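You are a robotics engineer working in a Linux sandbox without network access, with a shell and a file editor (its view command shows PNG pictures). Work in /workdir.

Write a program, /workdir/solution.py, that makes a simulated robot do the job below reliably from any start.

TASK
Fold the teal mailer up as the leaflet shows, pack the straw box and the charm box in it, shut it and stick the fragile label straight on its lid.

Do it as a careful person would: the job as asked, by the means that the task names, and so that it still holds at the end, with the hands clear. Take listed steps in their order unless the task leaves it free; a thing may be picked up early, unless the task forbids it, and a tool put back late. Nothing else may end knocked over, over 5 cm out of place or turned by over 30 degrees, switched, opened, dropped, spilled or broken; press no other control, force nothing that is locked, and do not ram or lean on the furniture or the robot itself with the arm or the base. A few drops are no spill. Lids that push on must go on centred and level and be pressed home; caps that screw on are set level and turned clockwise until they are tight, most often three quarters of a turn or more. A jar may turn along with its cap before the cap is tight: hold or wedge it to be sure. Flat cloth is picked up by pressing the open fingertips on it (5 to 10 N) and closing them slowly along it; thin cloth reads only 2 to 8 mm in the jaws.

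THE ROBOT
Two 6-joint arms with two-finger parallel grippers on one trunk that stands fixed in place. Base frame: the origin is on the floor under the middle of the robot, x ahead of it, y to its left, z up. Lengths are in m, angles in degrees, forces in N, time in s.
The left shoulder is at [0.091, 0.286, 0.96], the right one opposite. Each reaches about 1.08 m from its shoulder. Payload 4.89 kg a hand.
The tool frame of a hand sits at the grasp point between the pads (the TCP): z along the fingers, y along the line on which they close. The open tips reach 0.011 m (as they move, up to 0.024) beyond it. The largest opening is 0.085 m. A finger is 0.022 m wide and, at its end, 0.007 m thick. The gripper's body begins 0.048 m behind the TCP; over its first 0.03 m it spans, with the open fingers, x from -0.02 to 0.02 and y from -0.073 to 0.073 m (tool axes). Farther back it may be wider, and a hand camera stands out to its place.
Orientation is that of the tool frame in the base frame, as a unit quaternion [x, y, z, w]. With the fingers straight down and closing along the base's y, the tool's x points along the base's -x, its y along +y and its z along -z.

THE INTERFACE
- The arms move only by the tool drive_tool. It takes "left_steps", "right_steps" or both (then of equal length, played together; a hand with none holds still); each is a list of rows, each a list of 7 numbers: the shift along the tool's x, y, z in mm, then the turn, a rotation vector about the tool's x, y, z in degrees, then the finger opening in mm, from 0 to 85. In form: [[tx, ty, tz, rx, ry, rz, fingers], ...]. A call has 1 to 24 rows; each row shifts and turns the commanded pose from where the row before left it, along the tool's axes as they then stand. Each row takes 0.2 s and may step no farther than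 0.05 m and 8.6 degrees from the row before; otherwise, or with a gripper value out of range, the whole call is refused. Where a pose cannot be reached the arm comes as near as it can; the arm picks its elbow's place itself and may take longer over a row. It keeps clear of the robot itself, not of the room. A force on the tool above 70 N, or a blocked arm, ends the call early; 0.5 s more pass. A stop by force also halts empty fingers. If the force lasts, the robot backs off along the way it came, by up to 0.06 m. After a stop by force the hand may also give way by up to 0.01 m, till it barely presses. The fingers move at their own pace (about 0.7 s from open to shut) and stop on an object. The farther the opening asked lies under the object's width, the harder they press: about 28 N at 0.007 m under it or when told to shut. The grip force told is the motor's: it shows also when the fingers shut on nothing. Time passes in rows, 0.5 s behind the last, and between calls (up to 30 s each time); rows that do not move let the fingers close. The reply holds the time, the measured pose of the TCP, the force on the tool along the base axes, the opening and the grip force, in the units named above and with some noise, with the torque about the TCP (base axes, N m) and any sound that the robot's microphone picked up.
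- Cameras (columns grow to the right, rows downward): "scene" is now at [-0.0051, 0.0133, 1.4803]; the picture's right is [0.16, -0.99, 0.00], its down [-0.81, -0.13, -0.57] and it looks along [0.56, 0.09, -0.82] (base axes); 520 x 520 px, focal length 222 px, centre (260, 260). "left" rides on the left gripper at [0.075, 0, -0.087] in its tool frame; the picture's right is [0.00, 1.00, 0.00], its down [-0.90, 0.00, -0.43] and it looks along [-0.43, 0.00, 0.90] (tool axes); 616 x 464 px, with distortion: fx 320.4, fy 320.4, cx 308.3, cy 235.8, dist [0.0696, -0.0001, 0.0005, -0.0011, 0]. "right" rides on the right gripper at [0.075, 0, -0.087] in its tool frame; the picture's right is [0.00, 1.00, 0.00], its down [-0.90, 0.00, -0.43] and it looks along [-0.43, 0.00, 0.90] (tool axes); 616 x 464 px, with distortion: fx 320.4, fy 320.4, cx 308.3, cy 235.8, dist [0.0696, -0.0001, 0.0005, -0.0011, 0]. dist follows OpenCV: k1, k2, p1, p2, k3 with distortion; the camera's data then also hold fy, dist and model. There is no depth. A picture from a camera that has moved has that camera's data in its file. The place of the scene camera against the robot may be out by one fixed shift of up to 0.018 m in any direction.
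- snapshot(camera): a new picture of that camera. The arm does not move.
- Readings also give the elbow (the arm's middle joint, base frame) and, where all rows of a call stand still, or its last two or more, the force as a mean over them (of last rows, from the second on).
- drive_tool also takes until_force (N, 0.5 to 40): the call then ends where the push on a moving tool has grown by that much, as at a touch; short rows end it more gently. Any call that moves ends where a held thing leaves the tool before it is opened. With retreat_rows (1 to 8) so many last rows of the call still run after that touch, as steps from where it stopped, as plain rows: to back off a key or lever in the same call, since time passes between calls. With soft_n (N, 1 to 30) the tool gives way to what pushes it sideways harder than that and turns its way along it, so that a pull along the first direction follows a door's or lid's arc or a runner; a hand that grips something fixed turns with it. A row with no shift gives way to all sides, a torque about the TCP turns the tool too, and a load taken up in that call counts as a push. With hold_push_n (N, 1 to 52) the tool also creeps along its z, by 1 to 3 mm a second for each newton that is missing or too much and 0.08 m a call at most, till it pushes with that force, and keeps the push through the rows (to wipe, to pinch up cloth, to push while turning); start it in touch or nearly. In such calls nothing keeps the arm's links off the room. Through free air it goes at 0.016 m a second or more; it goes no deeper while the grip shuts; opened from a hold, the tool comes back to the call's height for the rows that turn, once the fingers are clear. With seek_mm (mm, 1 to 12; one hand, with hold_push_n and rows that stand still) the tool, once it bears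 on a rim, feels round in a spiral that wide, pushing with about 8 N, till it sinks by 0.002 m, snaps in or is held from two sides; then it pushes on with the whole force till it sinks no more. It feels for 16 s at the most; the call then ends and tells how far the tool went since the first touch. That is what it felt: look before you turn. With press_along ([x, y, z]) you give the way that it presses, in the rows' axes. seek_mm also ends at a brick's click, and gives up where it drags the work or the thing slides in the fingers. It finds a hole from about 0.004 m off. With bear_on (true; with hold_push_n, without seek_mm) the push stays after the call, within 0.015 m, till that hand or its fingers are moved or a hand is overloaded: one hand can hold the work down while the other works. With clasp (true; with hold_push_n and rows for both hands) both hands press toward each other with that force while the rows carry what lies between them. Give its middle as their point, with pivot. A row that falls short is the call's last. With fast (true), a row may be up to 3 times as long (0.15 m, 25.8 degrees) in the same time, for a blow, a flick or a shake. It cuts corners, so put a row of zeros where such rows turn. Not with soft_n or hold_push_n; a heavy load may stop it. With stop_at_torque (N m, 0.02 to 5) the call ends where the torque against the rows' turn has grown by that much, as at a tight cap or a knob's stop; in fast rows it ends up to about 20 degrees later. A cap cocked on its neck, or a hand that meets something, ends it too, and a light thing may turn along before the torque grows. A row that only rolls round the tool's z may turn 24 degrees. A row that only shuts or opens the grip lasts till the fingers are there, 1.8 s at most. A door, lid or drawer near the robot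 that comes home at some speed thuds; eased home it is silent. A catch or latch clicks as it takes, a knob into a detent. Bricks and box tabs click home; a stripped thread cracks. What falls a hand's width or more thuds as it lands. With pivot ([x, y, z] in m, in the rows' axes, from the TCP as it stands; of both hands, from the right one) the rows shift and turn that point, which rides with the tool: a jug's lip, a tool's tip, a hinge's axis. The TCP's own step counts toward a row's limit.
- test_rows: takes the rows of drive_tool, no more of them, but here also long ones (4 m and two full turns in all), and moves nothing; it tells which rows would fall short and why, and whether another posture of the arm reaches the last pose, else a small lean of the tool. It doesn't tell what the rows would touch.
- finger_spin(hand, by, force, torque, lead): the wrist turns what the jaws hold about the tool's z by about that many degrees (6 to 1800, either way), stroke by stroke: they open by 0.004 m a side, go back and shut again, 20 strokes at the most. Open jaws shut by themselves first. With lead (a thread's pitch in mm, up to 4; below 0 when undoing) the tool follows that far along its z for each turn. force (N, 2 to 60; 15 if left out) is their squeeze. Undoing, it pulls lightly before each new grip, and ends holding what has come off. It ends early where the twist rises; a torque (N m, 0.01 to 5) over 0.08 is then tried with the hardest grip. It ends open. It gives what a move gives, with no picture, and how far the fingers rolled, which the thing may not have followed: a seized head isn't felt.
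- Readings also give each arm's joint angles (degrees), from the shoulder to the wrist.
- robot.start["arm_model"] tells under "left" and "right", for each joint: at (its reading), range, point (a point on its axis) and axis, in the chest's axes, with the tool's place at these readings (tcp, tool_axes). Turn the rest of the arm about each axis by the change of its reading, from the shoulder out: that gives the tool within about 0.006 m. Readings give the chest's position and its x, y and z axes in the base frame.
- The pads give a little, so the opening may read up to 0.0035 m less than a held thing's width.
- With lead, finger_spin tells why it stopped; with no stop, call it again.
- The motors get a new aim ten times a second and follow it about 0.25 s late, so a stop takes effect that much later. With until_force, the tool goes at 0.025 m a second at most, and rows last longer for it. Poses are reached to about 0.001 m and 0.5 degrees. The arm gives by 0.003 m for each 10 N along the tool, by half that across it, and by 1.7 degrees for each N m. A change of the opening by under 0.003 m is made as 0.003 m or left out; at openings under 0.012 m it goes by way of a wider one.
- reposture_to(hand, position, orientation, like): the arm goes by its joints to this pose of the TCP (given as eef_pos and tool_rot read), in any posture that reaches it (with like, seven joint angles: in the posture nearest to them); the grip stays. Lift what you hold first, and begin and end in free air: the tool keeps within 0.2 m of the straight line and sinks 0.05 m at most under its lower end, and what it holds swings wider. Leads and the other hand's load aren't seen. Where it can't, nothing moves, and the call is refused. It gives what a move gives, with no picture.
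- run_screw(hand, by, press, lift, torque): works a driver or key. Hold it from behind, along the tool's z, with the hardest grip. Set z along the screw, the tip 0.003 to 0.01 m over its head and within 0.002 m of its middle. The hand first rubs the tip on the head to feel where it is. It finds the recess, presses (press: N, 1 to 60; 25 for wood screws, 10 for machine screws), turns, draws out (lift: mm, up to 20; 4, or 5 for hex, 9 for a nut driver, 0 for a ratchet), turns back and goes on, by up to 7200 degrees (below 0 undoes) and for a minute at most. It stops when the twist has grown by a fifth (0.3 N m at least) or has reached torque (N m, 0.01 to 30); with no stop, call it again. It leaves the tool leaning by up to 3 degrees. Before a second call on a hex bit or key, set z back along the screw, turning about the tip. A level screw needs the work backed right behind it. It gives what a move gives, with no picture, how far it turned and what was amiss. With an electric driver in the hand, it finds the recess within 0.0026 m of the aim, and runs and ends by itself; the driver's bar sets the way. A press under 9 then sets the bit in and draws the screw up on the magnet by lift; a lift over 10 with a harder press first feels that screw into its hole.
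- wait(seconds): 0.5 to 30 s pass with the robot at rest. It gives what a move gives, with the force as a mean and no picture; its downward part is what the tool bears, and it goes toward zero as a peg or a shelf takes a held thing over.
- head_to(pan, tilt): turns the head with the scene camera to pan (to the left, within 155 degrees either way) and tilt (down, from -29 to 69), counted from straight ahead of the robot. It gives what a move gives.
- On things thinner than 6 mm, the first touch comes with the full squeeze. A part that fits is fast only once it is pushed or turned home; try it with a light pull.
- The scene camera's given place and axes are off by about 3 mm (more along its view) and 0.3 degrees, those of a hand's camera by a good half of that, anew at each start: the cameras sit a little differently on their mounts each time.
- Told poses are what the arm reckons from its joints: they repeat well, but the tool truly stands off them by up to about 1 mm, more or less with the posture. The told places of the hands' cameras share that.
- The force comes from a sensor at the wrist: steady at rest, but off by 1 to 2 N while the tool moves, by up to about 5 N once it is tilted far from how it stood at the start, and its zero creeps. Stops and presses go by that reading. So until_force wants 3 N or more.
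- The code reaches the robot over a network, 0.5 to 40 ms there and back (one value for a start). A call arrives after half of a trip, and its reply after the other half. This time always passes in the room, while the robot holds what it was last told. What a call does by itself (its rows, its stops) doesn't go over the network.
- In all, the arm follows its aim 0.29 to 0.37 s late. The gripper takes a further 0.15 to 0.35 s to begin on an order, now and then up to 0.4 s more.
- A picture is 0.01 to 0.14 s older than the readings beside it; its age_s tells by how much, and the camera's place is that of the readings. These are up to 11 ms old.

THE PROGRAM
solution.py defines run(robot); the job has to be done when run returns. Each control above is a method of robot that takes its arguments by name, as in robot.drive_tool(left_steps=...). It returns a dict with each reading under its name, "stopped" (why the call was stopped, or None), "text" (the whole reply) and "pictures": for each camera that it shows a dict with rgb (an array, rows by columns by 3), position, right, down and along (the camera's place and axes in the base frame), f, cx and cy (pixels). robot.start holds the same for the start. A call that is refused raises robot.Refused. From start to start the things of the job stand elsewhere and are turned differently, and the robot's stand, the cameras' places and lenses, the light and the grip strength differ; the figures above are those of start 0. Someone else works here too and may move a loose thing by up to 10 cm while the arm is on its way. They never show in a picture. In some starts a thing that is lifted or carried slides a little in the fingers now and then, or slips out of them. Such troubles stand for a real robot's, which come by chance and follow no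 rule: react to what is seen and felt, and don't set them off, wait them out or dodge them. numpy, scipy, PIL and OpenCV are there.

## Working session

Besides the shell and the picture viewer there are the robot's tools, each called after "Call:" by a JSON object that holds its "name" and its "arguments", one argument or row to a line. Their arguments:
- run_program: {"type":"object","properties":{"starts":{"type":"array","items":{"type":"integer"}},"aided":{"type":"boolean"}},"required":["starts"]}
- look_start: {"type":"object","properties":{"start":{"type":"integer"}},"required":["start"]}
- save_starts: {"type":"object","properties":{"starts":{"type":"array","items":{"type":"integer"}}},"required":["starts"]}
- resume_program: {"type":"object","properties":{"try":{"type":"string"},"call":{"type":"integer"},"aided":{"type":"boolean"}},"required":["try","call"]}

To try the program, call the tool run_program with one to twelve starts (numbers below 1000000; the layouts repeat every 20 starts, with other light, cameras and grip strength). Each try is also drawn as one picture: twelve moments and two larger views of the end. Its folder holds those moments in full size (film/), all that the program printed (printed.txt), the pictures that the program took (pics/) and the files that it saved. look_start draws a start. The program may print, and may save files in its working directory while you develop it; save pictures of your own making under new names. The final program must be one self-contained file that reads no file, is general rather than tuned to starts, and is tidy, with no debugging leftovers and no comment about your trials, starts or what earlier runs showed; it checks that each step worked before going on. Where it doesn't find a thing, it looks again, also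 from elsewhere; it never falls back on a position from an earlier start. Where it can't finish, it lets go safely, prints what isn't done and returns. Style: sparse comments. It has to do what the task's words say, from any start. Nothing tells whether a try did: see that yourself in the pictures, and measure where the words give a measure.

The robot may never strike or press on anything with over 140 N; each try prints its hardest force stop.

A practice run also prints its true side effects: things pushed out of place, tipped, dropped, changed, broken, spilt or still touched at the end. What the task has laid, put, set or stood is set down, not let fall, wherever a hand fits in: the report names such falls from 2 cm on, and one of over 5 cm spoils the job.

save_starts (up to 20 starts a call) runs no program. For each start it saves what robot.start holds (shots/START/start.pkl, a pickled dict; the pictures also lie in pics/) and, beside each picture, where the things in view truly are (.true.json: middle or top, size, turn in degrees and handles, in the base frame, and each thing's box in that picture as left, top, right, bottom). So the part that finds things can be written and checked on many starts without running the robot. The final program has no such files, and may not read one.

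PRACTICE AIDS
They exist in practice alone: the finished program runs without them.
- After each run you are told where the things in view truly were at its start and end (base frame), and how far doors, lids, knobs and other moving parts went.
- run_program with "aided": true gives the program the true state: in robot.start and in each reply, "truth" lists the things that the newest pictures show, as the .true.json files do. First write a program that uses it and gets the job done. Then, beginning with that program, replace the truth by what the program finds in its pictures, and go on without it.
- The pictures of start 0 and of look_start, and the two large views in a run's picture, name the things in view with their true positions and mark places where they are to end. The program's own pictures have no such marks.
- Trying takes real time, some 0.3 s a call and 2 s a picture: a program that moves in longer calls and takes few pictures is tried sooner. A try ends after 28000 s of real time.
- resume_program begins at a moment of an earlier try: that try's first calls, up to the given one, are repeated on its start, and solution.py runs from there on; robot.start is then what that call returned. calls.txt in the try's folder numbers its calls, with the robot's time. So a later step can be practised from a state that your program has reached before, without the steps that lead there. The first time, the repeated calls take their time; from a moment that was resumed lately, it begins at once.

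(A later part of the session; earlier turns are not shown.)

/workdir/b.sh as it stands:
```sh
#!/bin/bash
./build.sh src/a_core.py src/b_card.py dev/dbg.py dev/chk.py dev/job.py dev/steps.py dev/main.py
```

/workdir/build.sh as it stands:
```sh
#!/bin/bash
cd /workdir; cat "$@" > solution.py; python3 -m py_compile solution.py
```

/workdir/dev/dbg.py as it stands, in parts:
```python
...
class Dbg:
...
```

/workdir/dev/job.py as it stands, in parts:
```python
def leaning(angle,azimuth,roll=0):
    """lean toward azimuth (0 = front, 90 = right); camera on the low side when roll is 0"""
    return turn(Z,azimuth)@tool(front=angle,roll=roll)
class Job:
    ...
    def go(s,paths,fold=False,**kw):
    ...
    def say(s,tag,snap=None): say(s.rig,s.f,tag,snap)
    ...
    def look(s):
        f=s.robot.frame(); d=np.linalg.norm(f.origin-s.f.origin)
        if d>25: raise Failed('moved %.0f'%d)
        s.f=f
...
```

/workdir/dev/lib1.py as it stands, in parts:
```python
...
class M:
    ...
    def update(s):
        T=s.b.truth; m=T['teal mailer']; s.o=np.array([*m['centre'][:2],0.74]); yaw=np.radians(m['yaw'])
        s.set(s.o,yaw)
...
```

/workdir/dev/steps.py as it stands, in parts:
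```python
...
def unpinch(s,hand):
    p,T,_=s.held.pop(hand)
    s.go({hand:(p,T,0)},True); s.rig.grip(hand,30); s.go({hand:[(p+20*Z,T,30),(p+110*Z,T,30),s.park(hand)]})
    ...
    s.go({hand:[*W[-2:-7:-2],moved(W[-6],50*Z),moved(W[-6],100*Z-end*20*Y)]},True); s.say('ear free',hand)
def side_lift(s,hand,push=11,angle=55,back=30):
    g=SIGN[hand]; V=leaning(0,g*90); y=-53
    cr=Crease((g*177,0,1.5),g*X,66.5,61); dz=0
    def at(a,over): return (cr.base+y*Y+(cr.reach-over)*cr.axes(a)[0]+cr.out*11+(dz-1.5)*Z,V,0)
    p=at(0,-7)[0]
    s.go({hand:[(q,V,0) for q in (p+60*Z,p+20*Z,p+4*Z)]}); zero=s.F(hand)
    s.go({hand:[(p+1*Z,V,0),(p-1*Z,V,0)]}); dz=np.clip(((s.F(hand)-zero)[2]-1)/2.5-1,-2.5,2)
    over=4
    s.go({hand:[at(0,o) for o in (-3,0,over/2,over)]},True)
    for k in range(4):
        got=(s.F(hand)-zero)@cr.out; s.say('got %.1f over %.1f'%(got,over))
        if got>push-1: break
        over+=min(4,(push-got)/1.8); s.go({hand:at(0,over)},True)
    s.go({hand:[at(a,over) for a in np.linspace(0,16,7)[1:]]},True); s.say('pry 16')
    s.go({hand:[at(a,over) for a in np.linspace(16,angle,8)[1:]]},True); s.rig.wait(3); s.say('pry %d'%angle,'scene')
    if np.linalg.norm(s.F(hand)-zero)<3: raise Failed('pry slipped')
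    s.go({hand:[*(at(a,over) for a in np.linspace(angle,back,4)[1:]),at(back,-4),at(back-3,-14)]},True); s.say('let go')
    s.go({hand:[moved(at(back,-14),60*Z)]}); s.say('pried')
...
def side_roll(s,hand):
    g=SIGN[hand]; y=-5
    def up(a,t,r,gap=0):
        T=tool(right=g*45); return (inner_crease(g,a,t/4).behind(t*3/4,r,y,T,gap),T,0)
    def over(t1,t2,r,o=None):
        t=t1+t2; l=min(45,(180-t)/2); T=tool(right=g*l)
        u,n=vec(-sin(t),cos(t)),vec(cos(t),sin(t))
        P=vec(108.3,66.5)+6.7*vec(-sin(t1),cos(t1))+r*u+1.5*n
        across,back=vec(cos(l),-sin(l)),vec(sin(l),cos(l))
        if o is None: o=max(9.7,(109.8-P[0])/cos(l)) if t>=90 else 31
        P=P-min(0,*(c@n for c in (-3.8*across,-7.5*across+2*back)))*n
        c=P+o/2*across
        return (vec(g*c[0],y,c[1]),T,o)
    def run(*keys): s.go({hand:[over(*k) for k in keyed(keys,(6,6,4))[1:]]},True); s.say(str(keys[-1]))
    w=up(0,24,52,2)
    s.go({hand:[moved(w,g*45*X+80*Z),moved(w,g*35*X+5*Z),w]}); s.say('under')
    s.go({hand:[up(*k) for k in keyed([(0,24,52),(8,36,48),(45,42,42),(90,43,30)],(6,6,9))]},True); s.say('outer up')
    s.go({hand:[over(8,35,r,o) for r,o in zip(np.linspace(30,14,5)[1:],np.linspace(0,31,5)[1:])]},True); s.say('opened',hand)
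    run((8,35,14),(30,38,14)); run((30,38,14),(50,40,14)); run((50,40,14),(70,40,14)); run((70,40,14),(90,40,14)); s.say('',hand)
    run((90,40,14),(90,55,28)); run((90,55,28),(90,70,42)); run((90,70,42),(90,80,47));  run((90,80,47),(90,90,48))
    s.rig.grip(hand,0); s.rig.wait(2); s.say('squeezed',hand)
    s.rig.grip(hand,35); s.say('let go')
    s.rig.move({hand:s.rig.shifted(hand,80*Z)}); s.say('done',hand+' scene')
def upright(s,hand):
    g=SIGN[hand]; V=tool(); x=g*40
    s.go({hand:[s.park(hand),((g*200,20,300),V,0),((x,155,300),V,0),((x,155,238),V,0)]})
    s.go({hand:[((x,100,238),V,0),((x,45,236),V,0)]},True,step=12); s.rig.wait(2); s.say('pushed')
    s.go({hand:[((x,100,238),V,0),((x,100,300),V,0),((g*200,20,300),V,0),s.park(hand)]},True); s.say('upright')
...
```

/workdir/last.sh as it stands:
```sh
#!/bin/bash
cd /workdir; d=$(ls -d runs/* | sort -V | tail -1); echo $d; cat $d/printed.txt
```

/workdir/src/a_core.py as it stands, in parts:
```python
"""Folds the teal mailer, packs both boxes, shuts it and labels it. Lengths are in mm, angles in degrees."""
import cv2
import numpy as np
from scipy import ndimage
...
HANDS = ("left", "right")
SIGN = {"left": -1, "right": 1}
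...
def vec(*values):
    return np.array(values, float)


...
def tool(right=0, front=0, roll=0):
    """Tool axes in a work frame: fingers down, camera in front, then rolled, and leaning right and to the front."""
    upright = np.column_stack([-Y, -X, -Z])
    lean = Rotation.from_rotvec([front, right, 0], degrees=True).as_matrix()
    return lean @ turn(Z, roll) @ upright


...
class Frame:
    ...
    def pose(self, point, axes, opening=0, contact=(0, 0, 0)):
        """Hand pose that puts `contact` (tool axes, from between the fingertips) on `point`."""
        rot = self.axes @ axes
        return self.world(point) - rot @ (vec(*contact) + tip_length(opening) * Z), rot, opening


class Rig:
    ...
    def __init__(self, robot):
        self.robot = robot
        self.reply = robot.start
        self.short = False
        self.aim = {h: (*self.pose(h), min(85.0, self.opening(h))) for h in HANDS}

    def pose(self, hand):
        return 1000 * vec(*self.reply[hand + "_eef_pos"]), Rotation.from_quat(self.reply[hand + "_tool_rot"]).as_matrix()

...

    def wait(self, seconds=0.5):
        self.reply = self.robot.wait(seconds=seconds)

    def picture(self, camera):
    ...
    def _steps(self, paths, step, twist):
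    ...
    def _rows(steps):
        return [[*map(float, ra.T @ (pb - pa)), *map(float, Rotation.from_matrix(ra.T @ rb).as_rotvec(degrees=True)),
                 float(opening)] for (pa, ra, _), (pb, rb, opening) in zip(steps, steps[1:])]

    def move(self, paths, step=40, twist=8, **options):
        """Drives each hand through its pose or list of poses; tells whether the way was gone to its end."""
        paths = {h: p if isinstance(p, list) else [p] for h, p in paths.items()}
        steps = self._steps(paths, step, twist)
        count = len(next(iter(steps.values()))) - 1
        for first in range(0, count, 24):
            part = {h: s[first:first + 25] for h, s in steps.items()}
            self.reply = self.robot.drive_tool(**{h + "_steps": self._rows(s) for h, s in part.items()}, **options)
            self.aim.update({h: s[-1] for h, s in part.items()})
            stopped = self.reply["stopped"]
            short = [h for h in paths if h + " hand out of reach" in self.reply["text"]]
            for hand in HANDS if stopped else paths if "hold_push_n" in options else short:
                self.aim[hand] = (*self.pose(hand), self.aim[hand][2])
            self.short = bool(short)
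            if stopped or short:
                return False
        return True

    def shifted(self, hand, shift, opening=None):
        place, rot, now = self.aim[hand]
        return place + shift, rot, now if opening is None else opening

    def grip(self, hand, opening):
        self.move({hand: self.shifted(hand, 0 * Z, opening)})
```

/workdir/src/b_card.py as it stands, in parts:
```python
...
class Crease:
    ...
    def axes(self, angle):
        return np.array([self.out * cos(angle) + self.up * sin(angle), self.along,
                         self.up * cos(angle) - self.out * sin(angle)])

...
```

Call:
{"name": "resume_program", "arguments": {
  "try": "034_start10",
  "call": 132,
  "aided": true
}}

```text
start 10: the program ran to its end; ended at 295 s after 13 calls; force stops 0; side effects: order box front is still touched; picture: runs/035_start10/film.png
truly, at the start (base frame, m): teal mailer middle [0.615, 0.034, 0.741], turned -86.0 degrees; straw box middle [0.575, 0.396, 0.749], turned -69.0 degrees; teal mailer inside top [0.619, 0.034, 0.743], turned -86.0 degrees; charm box middle [0.681, 0.387, 0.75], turned -96.0 degrees; fragile label middle [0.612, -0.296, 0.815], turned -103.0 degrees; teal mailer right front ear middle [0.528, -0.108, 0.741], turned to -0.0 degrees (shut 90.0, open 0.0); teal mailer right wall top middle [0.629, -0.142, 0.741], turned to 0.0 degrees (shut 90.0, open 0.0); teal mailer right outer wall middle [0.626, -0.107, 0.741], turned to 0.0 degrees (shut 90.0, open 0.0); teal mailer right inner wall middle [0.631, -0.178, 0.741], turned to 0.0 degrees (shut 90.0, open 0.0); label feeder middle [0.649, -0.305, 0.777], turned -103.0 degrees; teal mailer front wall middle [0.517, 0.026, 0.741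], turned to 0.0 degrees (shut 90.0, open 0.0); teal mailer right back ear middle [0.723, -0.093, 0.741], turned to 0.0 degrees (shut 90.0, open 0.0); teal mailer left front ear middle [0.507, 0.161, 0.741], turned to -0.0 degrees (shut 90.0, open 0.0); teal mailer left inner wall middle [0.599, 0.246, 0.741], turned to 0.0 degrees (shut 90.0, open 0.0); teal mailer left wall top middle [0.602, 0.21, 0.741], turned to 0.0 degrees (shut 90.0, open 0.0); teal mailer left outer wall middle [0.604, 0.175, 0.741], turned to 0.0 degrees (shut 90.0, open 0.0)
truly, at the end (base frame, m): teal mailer middle [0.518, 0.026, 0.742], turned -92.0 degrees; straw box middle [0.575, 0.396, 0.749], turned -69.0 degrees; teal mailer inside top [0.522, 0.026, 0.743], turned -92.0 degrees; charm box middle [0.681, 0.387, 0.75], turned -96.0 degrees; fragile label middle [0.612, -0.296, 0.815], turned -103.0 degrees; teal mailer front wall middle [0.452, 0.029, 0.774], turned to 90.2 degrees (shut 90.0, open 0.0); teal mailer right front ear middle [0.477, -0.076, 0.773], turned to 93.0 degrees (shut 90.0, open 0.0); teal mailer left lid wing middle [0.599, 0.144, 0.873], turned to 3.3 degrees (shut 90.0, open 0.0); teal mailer left wall top middle [0.522, 0.131, 0.808], turned to 69.5 degrees (shut 90.0, open 0.0); teal mailer lid middle [0.595, 0.023, 0.871], turned to -0.3 degrees (shut 90.0, open 0.0); teal mailer left inner wall middle [0.522, 0.127, 0.777], turned to 108.7 degrees (shut 90.0, open 0.0); teal mailer left back ear middle [0.561, 0.129, 0.775], turned to 89.6 degrees (shut 90.0, open 0.0); teal mailer left outer wall middle [0.522, 0.134, 0.774], turned to 89.8 degrees (shut 90.0, open 0.0); teal mailer right back ear middle [0.553, -0.078, 0.775], turned to 95.3 degrees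 (shut 90.0, open 0.0); teal mailer right outer wall middle [0.512, -0.115, 0.742], turned to 0.6 degrees (shut 90.0, open 0.0); teal mailer left front ear middle [0.486, 0.132, 0.773], turned to 89.6 degrees (shut 90.0, open 0.0)
truly, parts that move: teal mailer right front ear turns from 90 (shut) to 0 (open) degrees: -0 at the start, -0 to 93 on the way, 93 at the end; teal mailer right wall top turns from 90 (shut) to 0 (open) degrees: 0 at the start, 0 to 0 on the way, 0 at the end; teal mailer right outer wall turns from 90 (shut) to 0 (open) degrees: 0 at the start, 0 to 0.6 on the way, 0.6 at the end; teal mailer right inner wall turns from 90 (shut) to 0 (open) degrees: 0 at the start, 0 to 0 on the way, 0 at the end; teal mailer front wall turns from 90 (shut) to 0 (open) degrees: 0 at the start, 0 to 90.3 on the way, 90.2 at the end; teal mailer right back ear turns from 90 (shut) to 0 (open) degrees: 0 at the start, 0 to 95.4 on the way, 95.3 at the end; teal mailer left front ear turns from 90 (shut) to 0 (open) degrees: -0 at the start, -0 to 92 on the way, 89.6 at the end; teal mailer left inner wall turns from 90 (shut) to 0 (open) degrees: 0 at the start, 0 to 110.4 on the way, 108.7 at the end
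#0 start | l[-104   -4  106] F[ 0.2 -0.2  0.3] w35 r[ 45 -66  34] F[ 0.3  2.2 12.4] w3 | [518, 26, 742] -92 t0 bw=85 fw=90 lfe=90 liw=109 llw=3 low=90 lwt=69 rbe=95 rfe=93 tf=1
#1 over | l[-102   -5   74] F[-0.4 -0.1  0.8] w0 r[ 45 -66  34] F[-0.4  1.2 14.4] w3 | [518, 26, 742] -92 t0 bw=85 fw=90 lfe=90 liw=109 llw=3 low=90 lwt=69 rbe=95 rfe=93 rlw=8
#2 z 69 | l[-102   -5   69] F[ 0.4 -0.3  1.7] w0 r[ 45 -66  34] F[ 1.   1.7 12.6] w3 | [518, 26, 742] -92 t0 bw=85 fw=90 lfe=90 liw=109 llw=3 low=90 lwt=69 rbe=95 rfe=93 rlw=8
#3 z 66 | l[-102   -5   69] F[-0.1 -1.6  6.7] w0 r[ 45 -66  34] F[ 0.7  2.1 12.4] w3 | [518, 26, 741] -92 t0 bw=85 fw=90 lfe=90 liw=109 llw=3 low=90 lwt=70 rbe=95 rfe=93 rlw=8
#4 z 63 | l[-102   -5   68] F[-0.6 -3.4 13. ] w0 r[ 45 -66  34] F[-0.8  2.6 11.2] w3 | [518, 26, 741] -92 t0 bw=85 fw=90 lfe=90 liw=109 llw=3 low=90 lwt=70 rbe=95 rfe=93 rlw=8
#5 z 60 | l[-102   -5   68] F[-1.6 -5.7 20.8] w0 r[ 45 -66  34] F[-0.9  2.5 10.9] w3 | [518, 26, 741] -92 t0 bw=85 fw=90 lfe=90 liw=109 llw=3 low=90 lwt=70 rbe=95 rfe=93 rlw=8
#6 z 57 | l[-102   -5   68] F[ 0.2 -6.4 28.1] w0 r[ 45 -66  34] F[-1.   3.2 10.8] w3 | [518, 26, 741] -92 t0 bw=85 fw=90 lfe=90 liw=109 llw=3 low=90 lwt=70 rbe=95 rfe=93 rlw=8
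#7 z 54 | l[-102   -5   68] F[-2.5 -9.  35.3] w0 r[ 45 -66  34] F[-0.8  2.5 12.3] w3 | [518, 26, 741] -92 t0 bw=85 fw=90 lfe=90 liw=108 llw=3 low=90 lwt=70 rbe=95 rfe=93 rlw=8
#8 z 50 | l[-102   -5   68] F[ -1.4 -10.3  45.1] w0 r[ 45 -66  34] F[-0.8  3.  11.8] w3 | [518, 26, 741] -92 t0 bw=85 fw=90 lfe=90 liw=108 llw=3 low=90 lwt=70 rbe=95 rfe=93 rlw=8
#9 z 46 | l[-102   -5   68] F[ -2.  -12.9  54.8] w0 r[ 45 -66  34] F[-1.   3.1 12.4] w3 | [518, 26, 741] -92 t0 bw=85 fw=90 lfe=90 liw=108 llw=3 low=90 lwt=70 rbe=95 rfe=93 rlw=8
#11 up | l[-103   -6   80] F[0.7 0.4 1.8] w0 r[ 45 -66  34] F[ 1.   1.5 12.2] w3 | [518, 26, 742] -92 t0 bw=85 fw=90 lfe=90 liw=109 llw=3 low=90 lwt=70 rbe=95 rfe=93 rlw=8
#13 look | l[-80  15 120] F[ 1.3 -0.8  1.7] w0 r[ 45 -66  34] F[-0.3  2.2 10.6] w3 | [518, 26, 742] -92 t0 fw=90 lfe=90 liw=109 llw=3 low=90 lwt=70 rbe=95 rfe=93 tf=1
```

```bash
cd /workdir && grep -h ">>" runs/*/printed.txt | sed 's/[0-9.]\+/N/g' | sort | uniq -c | sort -rn | head; cat > dev/main.py <<'E'
def run(robot):
    robot=Dbg(robot); j=Job(robot)
    j.rig.aim['right']=j.rig.shifted('right',0*Z,0); j.rig.aim['left']=j.rig.shifted('left',0*Z,35)
    j.say('start'); h='left'; g=-1
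    T=tool(front=33); y=30
    j.go({h:[((g*105.5,y,90),T,25),((g*105.5,y,24),T,25)]},True); j.say('over')
    j.rig.grip(h,10.2); j.say('10.2'); print(j.rig.reply['text']); print(list(j.rig.reply))
    for z in (18,15,12,9,6,3,0):
        j.go({h:((g*105.5,y,z),T,10.2)},True); j.say('z %d grip %.1f'%(z,j.rig.reply[h+'_gripper_force']))
    j.rig.grip(h,0); j.say('squeezed'); j.rig.grip(h,10.2); j.say('eased'); j.rig.grip(h,20); j.say('open')
    j.go({h:((g*105,y,100),T,25)},True); j.say('up')
E
./b.sh
```

```text
     25    >> stops so far: N, the hardest at N N
     17    >> N hardest press of base, trunk or arm so far: N N
      7    >> N left hand out of reach, approached as far as the arm can: row N (row N: the arm would meet the robot's body; short by N m and N degrees)
      5    >> N stopped in row N (right hand): the force on the tool passed its limit at N N (the readings are from after the stop); the commanded pose is now the measured one
      5    >> N stopped in row N (left hand): the held thing left the tool; the commanded pose is now the measured one
      3    >> N the right forearm leant on something, up to N N
      1    >> right hand out of reach, approached as far as the arm can: row N (row N: joint N at its end (N is at the shoulder); short by N m and N degrees)
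      1    >> N taken
      1    >> N stopped in row N (left hand): the force on the tool passed its limit at N N (the readings are from after the stop); the commanded pose is now the measured one
      1    >> N right hand out of reach, approached as far as the arm can: row N (row N: the arm would meet the other arm; short by N m and N degrees)
```

Call:
{"name": "resume_program", "arguments": {
  "try": "034_start10",
  "call": 132,
  "aided": true
}}

```text
start 10: the program ran to its end; ended at 296 s after 13 calls; force stops 0; side effects: order box front is still touched; picture: runs/036_start10/film.png
truly, at the start (base frame, m): teal mailer middle [0.615, 0.034, 0.741], turned -86.0 degrees; straw box middle [0.575, 0.396, 0.749], turned -69.0 degrees; teal mailer inside top [0.619, 0.034, 0.743], turned -86.0 degrees; charm box middle [0.681, 0.387, 0.75], turned -96.0 degrees; fragile label middle [0.612, -0.296, 0.815], turned -103.0 degrees; teal mailer right front ear middle [0.528, -0.108, 0.741], turned to -0.0 degrees (shut 90.0, open 0.0); teal mailer right wall top middle [0.629, -0.142, 0.741], turned to 0.0 degrees (shut 90.0, open 0.0); teal mailer right outer wall middle [0.626, -0.107, 0.741], turned to 0.0 degrees (shut 90.0, open 0.0); teal mailer right inner wall middle [0.631, -0.178, 0.741], turned to 0.0 degrees (shut 90.0, open 0.0); label feeder middle [0.649, -0.305, 0.777], turned -103.0 degrees; teal mailer front wall middle [0.517, 0.026, 0.741], turned to 0.0 degrees (shut 90.0, open 0.0); teal mailer right back ear middle [0.723, -0.093, 0.741], turned to 0.0 degrees (shut 90.0, open 0.0); teal mailer left front ear middle [0.507, 0.161, 0.741], turned to -0.0 degrees (shut 90.0, open 0.0); teal mailer left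 inner wall middle [0.599, 0.246, 0.741], turned to 0.0 degrees (shut 90.0, open 0.0); teal mailer left wall top middle [0.602, 0.21, 0.741], turned to 0.0 degrees (shut 90.0, open 0.0); teal mailer left outer wall middle [0.604, 0.175, 0.741], turned to 0.0 degrees (shut 90.0, open 0.0)
truly, at the end (base frame, m): teal mailer middle [0.518, 0.026, 0.742], turned -92.0 degrees; teal mailer inside top [0.522, 0.026, 0.743], turned -92.0 degrees; charm box middle [0.681, 0.387, 0.75], turned -96.0 degrees; fragile label middle [0.612, -0.296, 0.815], turned -103.0 degrees; teal mailer left lid wing middle [0.593, 0.144, 0.873], turned to 3.3 degrees (shut 90.0, open 0.0); teal mailer left wall top middle [0.523, 0.131, 0.807], turned to 80.2 degrees (shut 90.0, open 0.0); teal mailer front wall middle [0.452, 0.029, 0.774], turned to 90.2 degrees (shut 90.0, open 0.0); teal mailer right front ear middle [0.477, -0.076, 0.773], turned to 93.0 degrees (shut 90.0, open 0.0); teal mailer left inner wall middle [0.523, 0.127, 0.776], turned to 99.1 degrees (shut 90.0, open 0.0); teal mailer left outer wall middle [0.523, 0.134, 0.774], turned to 89.6 degrees (shut 90.0, open 0.0); teal mailer left back ear middle [0.56, 0.129, 0.774], turned to 89.6 degrees (shut 90.0, open 0.0); teal mailer left front ear middle [0.486, 0.132, 0.773], turned to 89.6 degrees (shut 90.0, open 0.0); teal mailer right back ear middle [0.551, -0.078, 0.774], turned to 95.3 degrees (shut 90.0, open 0.0); teal mailer lid middle [0.589, 0.023, 0.871], turned to -0.3 degrees (shut 90.0, open 0.0); teal mailer right outer wall middle [0.512, -0.115, 0.742], turned to 0.6 degrees (shut 90.0, open 0.0); teal mailer back wall middle [0.586, 0.023, 0.774], turned to 88.0 degrees (shut 90.0, open 0.0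)
truly, parts that move: teal mailer right front ear turns from 90 (shut) to 0 (open) degrees: -0 at the start, -0 to 93 on the way, 93 at the end; teal mailer right wall top turns from 90 (shut) to 0 (open) degrees: 0 at the start, 0 to 0 on the way, 0 at the end; teal mailer right outer wall turns from 90 (shut) to 0 (open) degrees: 0 at the start, 0 to 0.6 on the way, 0.6 at the end; teal mailer right inner wall turns from 90 (shut) to 0 (open) degrees: 0 at the start, 0 to 0 on the way, 0 at the end; teal mailer front wall turns from 90 (shut) to 0 (open) degrees: 0 at the start, 0 to 90.2 on the way, 90.2 at the end; teal mailer right back ear turns from 90 (shut) to 0 (open) degrees: 0 at the start, 0 to 95.4 on the way, 95.3 at the end; teal mailer left front ear turns from 90 (shut) to 0 (open) degrees: -0 at the start, -0 to 89.6 on the way, 89.6 at the end; teal mailer left inner wall turns from 90 (shut) to 0 (open) degrees: 0 at the start, 0 to 109.2 on the way, 99.1 at the end
 0.0, 1.0]]
head pan, tilt: [6.1, 53.6]
['stopped', 'text', 'clock', 'left_eef_pos', 'left_tool_rot', 'left_ft_force', 'left_mean force', 'left_moment', 'left_gripper_width', 'left_gripper_force', 'left_joint angles', 'left_elbow', 'right_eef_pos', 'right_tool_rot', 'right_ft_force', 'right_mean force', 'right_moment', 'right_gripper_width', 'right_gripper_force', 'right_joint angles', 'right_elbow', "left joints allow a turn about the tool's z of", 'chest position', 'chest axes', 'head pan, tilt', 'truth', 'pictures']
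#3 z 18 grip 2.2 | l[-105   30   19] F[0.3 0.  3.9] w11 r[ 45 -66  34] F[-0.1  2.  12.3] w3 | [518, 26, 741] -92 t0 bw=85 fw=90 lbe=90 lfe=90 liw=109 low=90 lwt=69 rbe=95 rfe=93
#4 z 15 grip 2.3 | l[-105   30   17] F[ 0.2 -0.3  3.3] w11 r[ 45 -66  34] F[ 1.   1.1 14.2] w3 | [518, 26, 741] -92 t0 bw=85 fw=90 lbe=90 lfe=90 liw=109 low=90 lwt=69 rbe=95 rfe=93
#5 z 12 grip 1.4 | l[-105   30   15] F[-0.1  0.2  6.6] w11 r[ 45 -66  34] F[ 0.8  1.7 12.5] w3 | [518, 26, 741] -92 t0 bw=85 fw=90 lbe=90 lfe=90 liw=109 low=90 lwt=69 rbe=95 rfe=93
#6 z 9 grip 2.4 | l[-105   30   14] F[-1.  -0.2 12.5] w11 r[ 45 -66  34] F[ 0.7  2.  12.7] w3 | [518, 26, 741] -92 t0 bw=85 fw=90 lbe=90 lfe=90 liw=109 low=90 lwt=69 rbe=95 rfe=93
#7 z 6 grip 2.3 | l[-105   29   14] F[-0.6 -1.1 19.7] w11 r[ 45 -66  34] F[-1.9  2.6 11.3] w3 | [518, 26, 741] -92 t0 bw=85 fw=90 lbe=90 lfe=90 liw=109 low=90 lwt=69 rbe=95 rfe=93
#8 z 3 grip 1.5 | l[-105   29   13] F[-0.9 -0.7 25.2] w11 r[ 45 -66  34] F[-1.8  2.8 11.4] w3 | [518, 26, 741] -92 t0 bw=85 fw=90 lbe=90 lfe=90 liw=109 low=90 lwt=70 rbe=95 rfe=93
#9 z 0 grip 2.1 | l[-105   29   13] F[-0.8 -3.6 33.5] w11 r[ 45 -66  34] F[-1.9  3.1 11.2] w3 | [518, 26, 741] -92 t0 bw=85 fw=90 lbe=90 lfe=90 liw=109 low=90 lwt=70 rbe=95 rfe=93
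#10 squeezed | l[-106   29   13] F[-2.  -3.3 33.2] w9 r[ 45 -66  33] F[-2.7  3.6 10.1] w3 | [518, 26, 741] -92 t0 bw=85 fw=90 lbe=90 lfe=90 liw=106 low=90 lwt=74 rbe=95 rfe=93
   >> 11 heard: click, click
#11 eased | l[-106   29   13] F[0.7 0.4 2.5] w10 r[ 45 -66  34] F[-0.9  2.  11.6] w3 | [518, 26, 741] -92 t0 bw=85 fw=90 lbe=90 lfe=90 liw=100 low=90 lwt=80 rbe=95 rfe=93
#12 open | l[-106   29   13] F[0.1 1.1 2.9] w20 r[ 45 -66  34] F[-0.8  2.  11.4] w3 | [518, 26, 741] -92 t0 bw=88 fw=90 lbe=90 lfe=90 liw=99 low=90 lwt=80 rbe=95 rfe=93
#13 up | l[-105   30  101] F[ 0.  -0.4  0.3] w26 r[ 45 -66  33] F[-0.5  2.2 12.1] w3 | [518, 26, 742] -92 t0 bw=88 fw=90 lbe=90 lfe=90 liw=99 low=90 lwt=80 rbe=95 rfe=93
```

```bash
cd /workdir && ./last.sh | cut -c1-220 | sed -n 3,30p
python3 - <<'E'
p='dev/steps.py'; s=open(p).read()
i=s.index("    run((8,35,14),(30,38,14))"); k=s.index('def upright')
s=s[:i]+'''    run((8,35,14),(50,40,14)); run((50,40,14),(90,40,14)); run((90,40,14),(72,48,30),(72,50,46)); run((72,50,46),(72,86,46))
    def jaws(o,z,l=0,extra=0): return (vec(g*(109.8+extra-o/2),y,z),tool(right=g*l),o)
    s.go({hand:[jaws(27,24,3),jaws(28.5,24,-4,2.6)]},True); s.say('upright')
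    s.go({hand:[jaws(o,24+(28-o)*0.1,-4,2.6) for o in (25,22,19,16,13)]},True); s.say('13')
    s.go({hand:jaws(9.7,25)[:2]+(0,)},True); s.rig.grip(hand,0); s.say('squeezed')
    T=tool(front=33); x=g*105.3
    s.rig.grip(hand,13); s.go({hand:((x,30,24),T,13)},True); s.say('leant')
    for z in (0,-4,-7):
        s.go({hand:[((x,30,h),T,13) for h in np.linspace(18,z,5)]},True); s.say('palm')
        s.rig.grip(hand,0); s.say('squeezed'); text=s.rig.reply['text']; s.rig.grip(hand,10.2); s.say('eased'); print(s.rig.reply['stopped'])
        if 'click' in text+s.rig.reply['text']: break
    s.go({hand:((x,30,20),T,16)},True); s.say('seated')
def pinch_side(s,hand):
    g=SIGN[hand]; p=vec(g*105,0,38); T=tool()
    s.go({hand:[(p+60*Z,T,25),(p,T,25)]},True); s.rig.grip(hand,0); s.go({hand:(p-4*Z,T,0)},True); s.say('pinched')
    s.held[hand]=(p,T,0)
'''+s[k:]
s=s.replace("def side_lift(s,hand,push=11,angle=55,back=30):\n    g=SIGN[hand]; V=leaning(0,g*90); y=-53","def side_lift(s,hand,y,push=11,angle=55,back=30):\n    g=SIGN[hand]; V=leaning(0,g*90)")
open(p,'w').write(s)
open('dev/main.py','w').write('''def run(robot):
    robot=Dbg(robot); j=Job(robot)
    j.rig.aim['right']=j.rig.shifted('right',0*Z,0); j.rig.aim['left']=j.rig.shifted('left',0*Z,25)
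    j.say('start')
    j.held['right']=(j.T('right'),j.f.axes.T@j.rig.pose('right')[1],0); unpinch(j,'right'); j.look(); j.say('free','scene')
    pinch_side(j,'left'); j.look()
    side_lift(j,'right',0); j.look()
    side_roll(j,'right'); j.say('end','scene')
''')
E
./b.sh; tail -1 runs/036_start10/calls.txt
```

```text
#1 over | l[-106   30   24] F[0.5 0.5 0.1] w25 r[ 45 -66  34] F[-1.2  1.  13.4] w3 | [518, 26, 742] -92 t0 bw=85 fw=90 lbe=90 lfe=90 liw=109 low=90 lwt=69 rbe=95 rfe=93
#2 10.2 | l[-105   30   24] F[ 2.1 -0.   0.1] w10 r[ 45 -66  34] F[-0.2  1.3 13.8] w3 | [518, 26, 742] -92 t0 bw=85 fw=90 lbe=90 lfe=90 liw=109 low=90 lwt=69 rbe=95 rfe=93
clock: 284.5
left_eef_pos: [0.5393, 0.1302, 0.7841]
left_tool_rot: [0.023, 0.959, -0.008, 0.284]
left_ft_force: [-0.1, -2.1, 0.1]
left_mean force: [0.43, -1.08, 0.2]
left_moment: [0.02, 0.09, -0.07]
left_gripper_width: 0.0104
left_gripper_force: 1.1
left_joint angles: [21.7, 34.0, 0.0, 130.4, 196.0, 100.1, 16.1]
left_elbow: [0.2781, 0.3251, 1.3119]
right_eef_pos: [0.4496, -0.0265, 0.7957]
right_tool_rot: [-0.674, 0.705, 0.153, 0.158]
right_ft_force: [1.3, 0.1, 13.8]
right_mean force: [1.68, -0.06, 12.97]
right_moment: [-0.32, 0.31, 0.14]
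right_gripper_width: 0.0028
right_gripper_force: 29.2
right_joint angles: [20.8, 25.6, 0.0, 126.8, 162.8, 66.7, -64.6]
right_elbow: [0.229, -0.3479, 1.3431]
left joints allow a turn about the tool's z of: [190.0, -150.0]
chest position: [-0.0001, 0.0003, 0.96]
chest axes: [[1.0, 0.0, 0.0002], [0.0, 1.0, 0.0], [-0.0002, 0.0, 1.0]]
head pan, tilt: [6.1, 53.6]
['stopped', 'text', 'clock', 'left_eef_pos', 'left_tool_rot', 'left_ft_force', 'left_mean force', 'left_moment', 'left_gripper_width', 'left_gripper_force', 'left_joint angles', 'left_elbow', 'right_eef_pos', 'right_tool
#3 z 18 grip 2.2 | l[-105   30   19] F[0.3 0.  3.9] w11 r[ 45 -66  34] F[-0.1  2.  12.3] w3 | [518, 26, 741] -92 t0 bw=85 fw=90 lbe=90 lfe=90 liw=109 low=90 lwt=69 rbe=95 rfe=93
#4 z 15 grip 2.3 | l[-105   30   17] F[ 0.2 -0.3  3.3] w11 r[ 45 -66  34] F[ 1.   1.1 14.2] w3 | [518, 26, 741] -92 t0 bw=85 fw=90 lbe=90 lfe=90 liw=109 low=90 lwt=69 rbe=95 rfe=93
145 296.3 s drive_tool
```

Call:
{"name": "resume_program", "arguments": {
  "try": "036_start10",
  "call": 145,
  "aided": true
}}

```text
start 10: the program crashed; ended at 338 s after 24 calls; force stops 0; side effects: order box right side is still touched; order box right inner is still touched; order box left side is still touched; order box left inner is still touched; picture: runs/037_start10/film.png
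truly, at the start (base frame, m): teal mailer middle [0.615, 0.034, 0.741], turned -86.0 degrees; straw box middle [0.575, 0.396, 0.749], turned -69.0 degrees; teal mailer inside top [0.619, 0.034, 0.743], turned -86.0 degrees; charm box middle [0.681, 0.387, 0.75], turned -96.0 degrees; fragile label middle [0.612, -0.296, 0.815], turned -103.0 degrees; teal mailer right front ear middle [0.528, -0.108, 0.741], turned to -0.0 degrees (shut 90.0, open 0.0); teal mailer right wall top middle [0.629, -0.142, 0.741], turned to 0.0 degrees (shut 90.0, open 0.0); teal mailer right outer wall middle [0.626, -0.107, 0.741], turned to 0.0 degrees (shut 90.0, open 0.0); teal mailer right inner wall middle [0.631, -0.178, 0.741], turned to 0.0 degrees (shut 90.0, open 0.0); label feeder middle [0.649, -0.305, 0.777], turned -103.0 degrees; teal mailer front wall middle [0.517, 0.026, 0.741], turned to 0.0 degrees (shut 90.0, open 0.0); teal mailer right back ear middle [0.723, -0.093, 0.741], turned to 0.0 degrees (shut 90.0, open 0.0); teal mailer left front ear middle [0.507, 0.161, 0.741], turned to -0.0 degrees (shut 90.0, open 0.0); teal mailer left inner wall middle [0.599, 0.246, 0.741], turned to 0.0 degrees (shut 90.0, open 0.0); teal mailer left wall top middle [0.602, 0.21, 0.741], turned to 0.0 degrees (shut 90.0, open 0.0); teal mailer left outer wall middle [0.604, 0.175, 0.741], turned to 0.0 degrees (shut 90.0, open 0.0)
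truly, at the end (base frame, m): teal mailer middle [0.519, 0.025, 0.741], turned -92.0 degrees; straw box middle [0.575, 0.396, 0.749], turned -69.0 degrees; teal mailer inside top [0.523, 0.025, 0.743], turned -92.0 degrees; charm box middle [0.681, 0.387, 0.75], turned -96.0 degrees; teal mailer left wall top middle [0.523, 0.13, 0.807], turned to 80.5 degrees (shut 90.0, open 0.0); teal mailer right wall top middle [0.515, -0.08, 0.806], turned to 92.2 degrees (shut 90.0, open 0.0); teal mailer left inner wall middle [0.523, 0.127, 0.776], turned to 99.9 degrees (shut 90.0, open 0.0); teal mailer left outer wall middle [0.523, 0.133, 0.774], turned to 89.9 degrees (shut 90.0, open 0.0); teal mailer right outer wall middle [0.515, -0.084, 0.774], turned to 89.7 degrees (shut 90.0, open 0.0); teal mailer right inner wall middle [0.516, -0.052, 0.786], turned to 37.6 degrees (shut 90.0, open 0.0); teal mailer left front ear middle [0.487, 0.131, 0.773], turned to 89.6 degrees (shut 90.0, open 0.0); teal mailer left back ear middle [0.561, 0.128, 0.774], turned to 89.6 degrees (shut 90.0, open 0.0); teal mailer right front ear middle [0.479, -0.077, 0.773], turned to 93.0 degrees (shut 90.0, open 0.0); teal mailer right lid wing middle [0.582, -0.099, 0.873], turned to 8.0 degrees (shut 90.0, open 0.0); teal mailer left lid wing middle [0.593, 0.143, 0.873], turned to 3.3 degrees (shut 90.0, open 0.0); teal mailer front wall middle [0.453, 0.027, 0.774], turned to 90.2 degrees (shut 90.0, open 0.0)
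truly, parts that move: teal mailer right front ear turns from 90 (shut) to 0 (open) degrees: -0 at the start, -0 to 93 on the way, 93 at the end; teal mailer right wall top turns from 90 (shut) to 0 (open) degrees: 0 at the start, 0 to 92.2 on the way, 92.2 at the end; teal mailer right outer wall turns from 90 (shut) to 0 (open) degrees: 0 at the start, 0 to 90.5 on the way, 89.7 at the end; teal mailer right inner wall turns from 90 (shut) to 0 (open) degrees: 0 at the start, 0 to 45.8 on the way, 37.6 at the end; teal mailer front wall turns from 90 (shut) to 0 (open) degrees: 0 at the start, 0 to 90.2 on the way, 90.2 at the end; teal mailer right back ear turns from 90 (shut) to 0 (open) degrees: 0 at the start, 0 to 95.4 on the way, 95.3 at the end; teal mailer left front ear turns from 90 (shut) to 0 (open) degrees: -0 at the start, -0 to 90 on the way, 89.6 at the end; teal mailer left inner wall turns from 90 (shut) to 0 (open) degrees: 0 at the start, 0 to 109.2 on the way, 99.9 at the end
46 rlw=8
#16 let go | l[-106    1   37] F[-0.9  1.9  6.8] w10 r[259  -1  36] F[-0.7  0.2 -0.6] w0 | [519, 25, 742] -92 t0 bw=88 fw=90 lbe=90 lfe=90 liw=100 low=90 lwt=80 rfe=93 riw=22
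#17 pried | l[-106    1   37] F[-0.9  0.2  7.9] w10 r[256  -1 100] F[-0.6  0.7 -1. ] w0 | [519, 25, 741] -92 t0 bw=88 fw=90 lbe=90 lfe=90 liw=100 low=90 lwt=80 rfe=93 riw=22 rlw=8
#18 under | l[-105    0   37] F[-0.3  0.8  7.1] w10 r[233  -6   6] F[-0.5  3.4  3.2] w0 | [519, 25, 742] -92 t0 bw=88 fw=90 lbe=90 lfe=90 liw=100 low=90 lwt=80 rbe=95 rfe=93 riw=22
#19 outer up | l[-105    0   37] F[0.3 0.9 6.7] w10 r[86 -6 93] F[-0.5  3.9  5.6] w0 | [519, 25, 742] -92 t0 bw=88 fw=90 lbe=90 lfe=90 liw=100 low=90 lwt=80 rbe=95 rfe=93 riw=39 rlw=8 row=90
#21 opened | l[-105    0   37] F[-1.1 -2.  11.7] w10 r[109  -6  71] F[-1.3  3.1  7.5] w31 | [519, 25, 741] -92 t0 bw=88 fw=90 lfe=90 liw=100 llw=3 low=90 lwt=80 riw=38 rlw=8 row=90 rwt=10
#22 (50, 40, 14) | l[-105    0   37] F[-0.9 -1.1 13. ] w10 r[99 -6 60] F[0.3 4.3 8.1] w29 | [519, 25, 741] -92 t0 bw=88 fw=90 lfe=90 liw=100 llw=3 low=90 lwt=80 riw=45 rlw=8 row=90 rwt=50
   >> 23 stopped in row 7 (right hand): the held thing left the tool; the commanded pose is now the measured one
   STOP 23 stopped in row 7 (right hand): the held thing left the tool; the commanded pose is now the measured one
#24 !! not done | l[-106    0   37] F[ 0.7 -0.1  1.3] w10 r[99 -6 52] F[-0.3  1.8  3.5] w22 | [519, 25, 741] -92 t0 bw=88 fw=90 lfe=90 liw=100 llw=3 low=90 lwt=80 riw=38 rlw=8 row=90 rwt=92
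Traceback (most recent call last):
  File "solution.py", line 538, in run
    side_roll(j,'right'); j.say('end','scene')
    ~~~~~~~~~^^^^^^^^^^^
  File "solution.py", line 507, in side_roll
    run((8,35,14),(50,40,14)); run((50,40,14),(90,40,14)); run((90,40,14),(72,48,30),(72,50,46)); run((72,50,46),(72,86,46))
                               ~~~^^^^^^^^^^^^^^^^^^^^^^^
  File "solution.py", line 502, in run
    def run(*keys): s.go({hand:[over(*k) for k in keyed(keys,(6,6,4))[1:]]},True); s.say(str(keys[-1]))
                    ~~~~^^^^^^^^^^^^^^^^^^^^^^^^^^^^^^^^^^^^^^^^^^^^^^^^^^^^^^^^^
  File "solution.py", line 321, in go
    s.say('!! not done','scene'); raise Failed()
                                  ^^^^^^^^^^^^^^
<run_path>.Failed
```

```bash
cd /workdir && ./last.sh | cut -c1-200 | head -22
```

```text
runs/037_start10
#0 start | l[-105   30  100] F[ 0.  -0.4  0.3] w26 r[ 45 -67  33] F[-0.5  2.2 12.1] w3 | [518, 26, 742] -92 t0 bw=88 fw=90 lbe=90 lfe=90 liw=99 low=90 lwt=80 rbe=95 rfe=93
#4 free | l[-105   31  100] F[-0.5 -0.1  0.1] w26 r[247 -39 167] F[-0.2  0.6 -0.3] w0 | [518, 25, 741] -92 t0 bw=88 fw=90 lbe=90 lfe=90 liw=99 llw=3 low=90 lwt=80 riw=1 rlw=8 tf=1
#7 pinched | l[-105    0   38] F[ 0.  -0.2  7.1] w10 r[247 -39 167] F[-0.8 -0.  -0.6] w0 | [518, 25, 742] -92 t0 bw=88 fw=90 lbe=90 lfe=90 liw=100 llw=3 low=90 lwt=80 riw=1 rlw=8 rwt=1
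#10 got 9.6 over 4.0 | l[-107    1   37] F[-4.4 -0.9 11.5] w10 r[252  -1   0] F[ 8.9 -0.4  3.3] w0 | [519, 26, 741] -92 t0 bw=88 fw=90 lbe=90 lfe=90 liw=100 llw=3 low=90 lwt=80 riw=1 rwt=1
#11 got 10.2 over 4.8 | l[-107    1   37] F[-6.1 -3.2 11.4] w10 r[252  -1   0] F[9.5 1.  3.1] w0 | [519, 27, 742] -92 t0 bw=88 fw=90 lbe=90 lfe=90 liw=100 llw=3 low=90 lwt=80 riw=1 rwt=1
#12 pry 16 | l[-108    1   38] F[-7.5  0.   8.9] w10 r[250  -1  16] F[ 8.3 -0.4  0.1] w0 | [519, 27, 741] -92 t0 bw=88 fw=90 lbe=90 lfe=90 liw=100 llw=3 low=90 lwt=80 riw=6 row=2 rwt=6
#15 pry 55 | l[-107    1   37] F[-3.3 -1.1  8.4] w10 r[223  -1  50] F[2.8 0.5 0.8] w0 | [519, 26, 741] -92 t0 bw=88 fw=90 lbe=90 lfe=90 liw=100 low=90 lwt=80 rbe=95 rfe=93 riw=46 rlw=8
#16 let go | l[-106    1   37] F[-0.9  1.9  6.8] w10 r[259  -1  36] F[-0.7  0.2 -0.6] w0 | [519, 25, 742] -92 t0 bw=88 fw=90 lbe=90 lfe=90 liw=100 low=90 lwt=80 rfe=93 riw=22
#17 pried | l[-106    1   37] F[-0.9  0.2  7.9] w10 r[256  -1 100] F[-0.6  0.7 -1. ] w0 | [519, 25, 741] -92 t0 bw=88 fw=90 lbe=90 lfe=90 liw=100 low=90 lwt=80 rfe=93 riw=22 rlw=8
#18 under | l[-105    0   37] F[-0.3  0.8  7.1] w10 r[233  -6   6] F[-0.5  3.4  3.2] w0 | [519, 25, 742] -92 t0 bw=88 fw=90 lbe=90 lfe=90 liw=100 low=90 lwt=80 rbe=95 rfe=93 riw=22
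#19 outer up | l[-105    0   37] F[0.3 0.9 6.7] w10 r[86 -6 93] F[-0.5  3.9  5.6] w0 | [519, 25, 742] -92 t0 bw=88 fw=90 lbe=90 lfe=90 liw=100 low=90 lwt=80 rbe=95 rfe=93 riw=39 rlw=8 row=90
#21 opened | l[-105    0   37] F[-1.1 -2.  11.7] w10 r[109  -6  71] F[-1.3  3.1  7.5] w31 | [519, 25, 741] -92 t0 bw=88 fw=90 lfe=90 liw=100 llw=3 low=90 lwt=80 riw=38 rlw=8 row=90 rwt=10
#22 (50, 40, 14) | l[-105    0   37] F[-0.9 -1.1 13. ] w10 r[99 -6 60] F[0.3 4.3 8.1] w29 | [519, 25, 741] -92 t0 bw=88 fw=90 lfe=90 liw=100 llw=3 low=90 lwt=80 riw=45 rlw=8 row=90 rwt=50
   >> 23 stopped in row 7 (right hand): the held thing left the tool; the commanded pose is now the measured one
   STOP 23 stopped in row 7 (right hand): the held thing left the tool; the commanded pose is now the measured one
#24 !! not done | l[-106    0   37] F[ 0.7 -0.1  1.3] w10 r[99 -6 52] F[-0.3  1.8  3.5] w22 | [519, 25, 741] -92 t0 bw=88 fw=90 lfe=90 liw=100 llw=3 low=90 lwt=80 riw=38 rlw=8 row=90 rwt=92
Traceback (most recent call last):
```

```bash
cd /workdir && python3 - <<'E'
p='src/a_core.py'; s=open(p).read()
a=s.index('    def move(self'); b=s.index('    def shifted')
s=s[:a]+'''    def move(self, paths, step=40, twist=8, carrying=False, **options):
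        """Drives each hand through its pose or list of poses; tells whether the way was gone to its end."""
        paths = {h: p if isinstance(p, list) else [p] for h, p in paths.items()}
        steps = self._steps(paths, step, twist)
        count = len(next(iter(steps.values()))) - 1
        for first in range(0, count, 24):
            part = {h: s[first:first + 25] for h, s in steps.items()}
            self._note(self.robot.drive_tool(**{h + "_steps": self._rows(s) for h, s in part.items()}, **options))
            self.aim.update({h: s[-1] for h, s in part.items()})
            stopped, meant = self.reply["stopped"], dict(self.aim)
            short = [h for h in paths if h + " hand out of reach" in self.reply["text"]]
            self.settle(*(HANDS if stopped else paths if "hold_push_n" in options else short))
            self.short = bool(short)
            if stopped and "held thing left" in stopped and not carrying and not short:
                # card that gives way between the jaws reads like a lost load
                done = min(count, first + int(re.search(r"row (\\d+)", stopped).group(1)))
                rest = {h: steps[h][done:] if h in steps else [meant[h]] * (count + 1 - done) for h in HANDS}
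                return self.move(rest, step, twist, **options)
            if stopped or short:
                return False
        return True

    def settle(self, *hands):
        for hand in hands:
            self.aim[hand] = (*self.pose(hand), self.aim[hand][2])

'''+s[b:]
s=s.replace("        self.short = False\n        self.aim = {","        self.short = False\n        self.clicks = 0\n        self.aim = {")
s=s.replace("        self.reply = self.robot.wait(seconds=seconds)\n","        self._note(self.robot.wait(seconds=seconds))\n")
s=s.replace("    def wait(self","""    def _note(self, reply):
        self.reply = reply
        self.clicks += sum(line.count("click") for line in reply["text"].splitlines() if line.startswith("heard"))

    def wait(self""")
s=s.replace("import cv2\n","import re\n\nimport cv2\n")
open(p,'w').write(s)
p='dev/steps.py'; s=open(p).read()
s=s.replace("""text=s.rig.reply['text']; s.rig.grip(hand,10.2); s.say('eased'); print(s.rig.reply['stopped'])
        if 'click' in text+s.rig.reply['text']: break""","""s.rig.grip(hand,10.2); s.say('eased'); print(s.rig.reply['stopped'],[l for l in s.rig.reply['text'].split('\\n') if not l.startswith(('left','right','chest'))])
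        if s.rig.clicks>=clicks+2: break""").replace("    g=SIGN[hand]; y=-5\n","    g=SIGN[hand]; y=-5; clicks=s.rig.clicks\n")
open(p,'w').write(s)
open('dev/main.py','w').write('''def run(robot):
    robot=Dbg(robot); j=Job(robot)
    j.rig.aim['right']=j.rig.shifted('right',0*Z,0); j.rig.aim['left']=j.rig.shifted('left',0*Z,0)
    j.say('start')
    side_roll(j,'right'); j.say('end','scene')
''')
E
./b.sh; sed -n 160,164p runs/037_start10/calls.txt
```

```text
160 319.8 s snapshot
161 321.5 s drive_tool
162 322.6 s drive_tool
163 326.6 s drive_tool
164 330.8 s drive_tool
```

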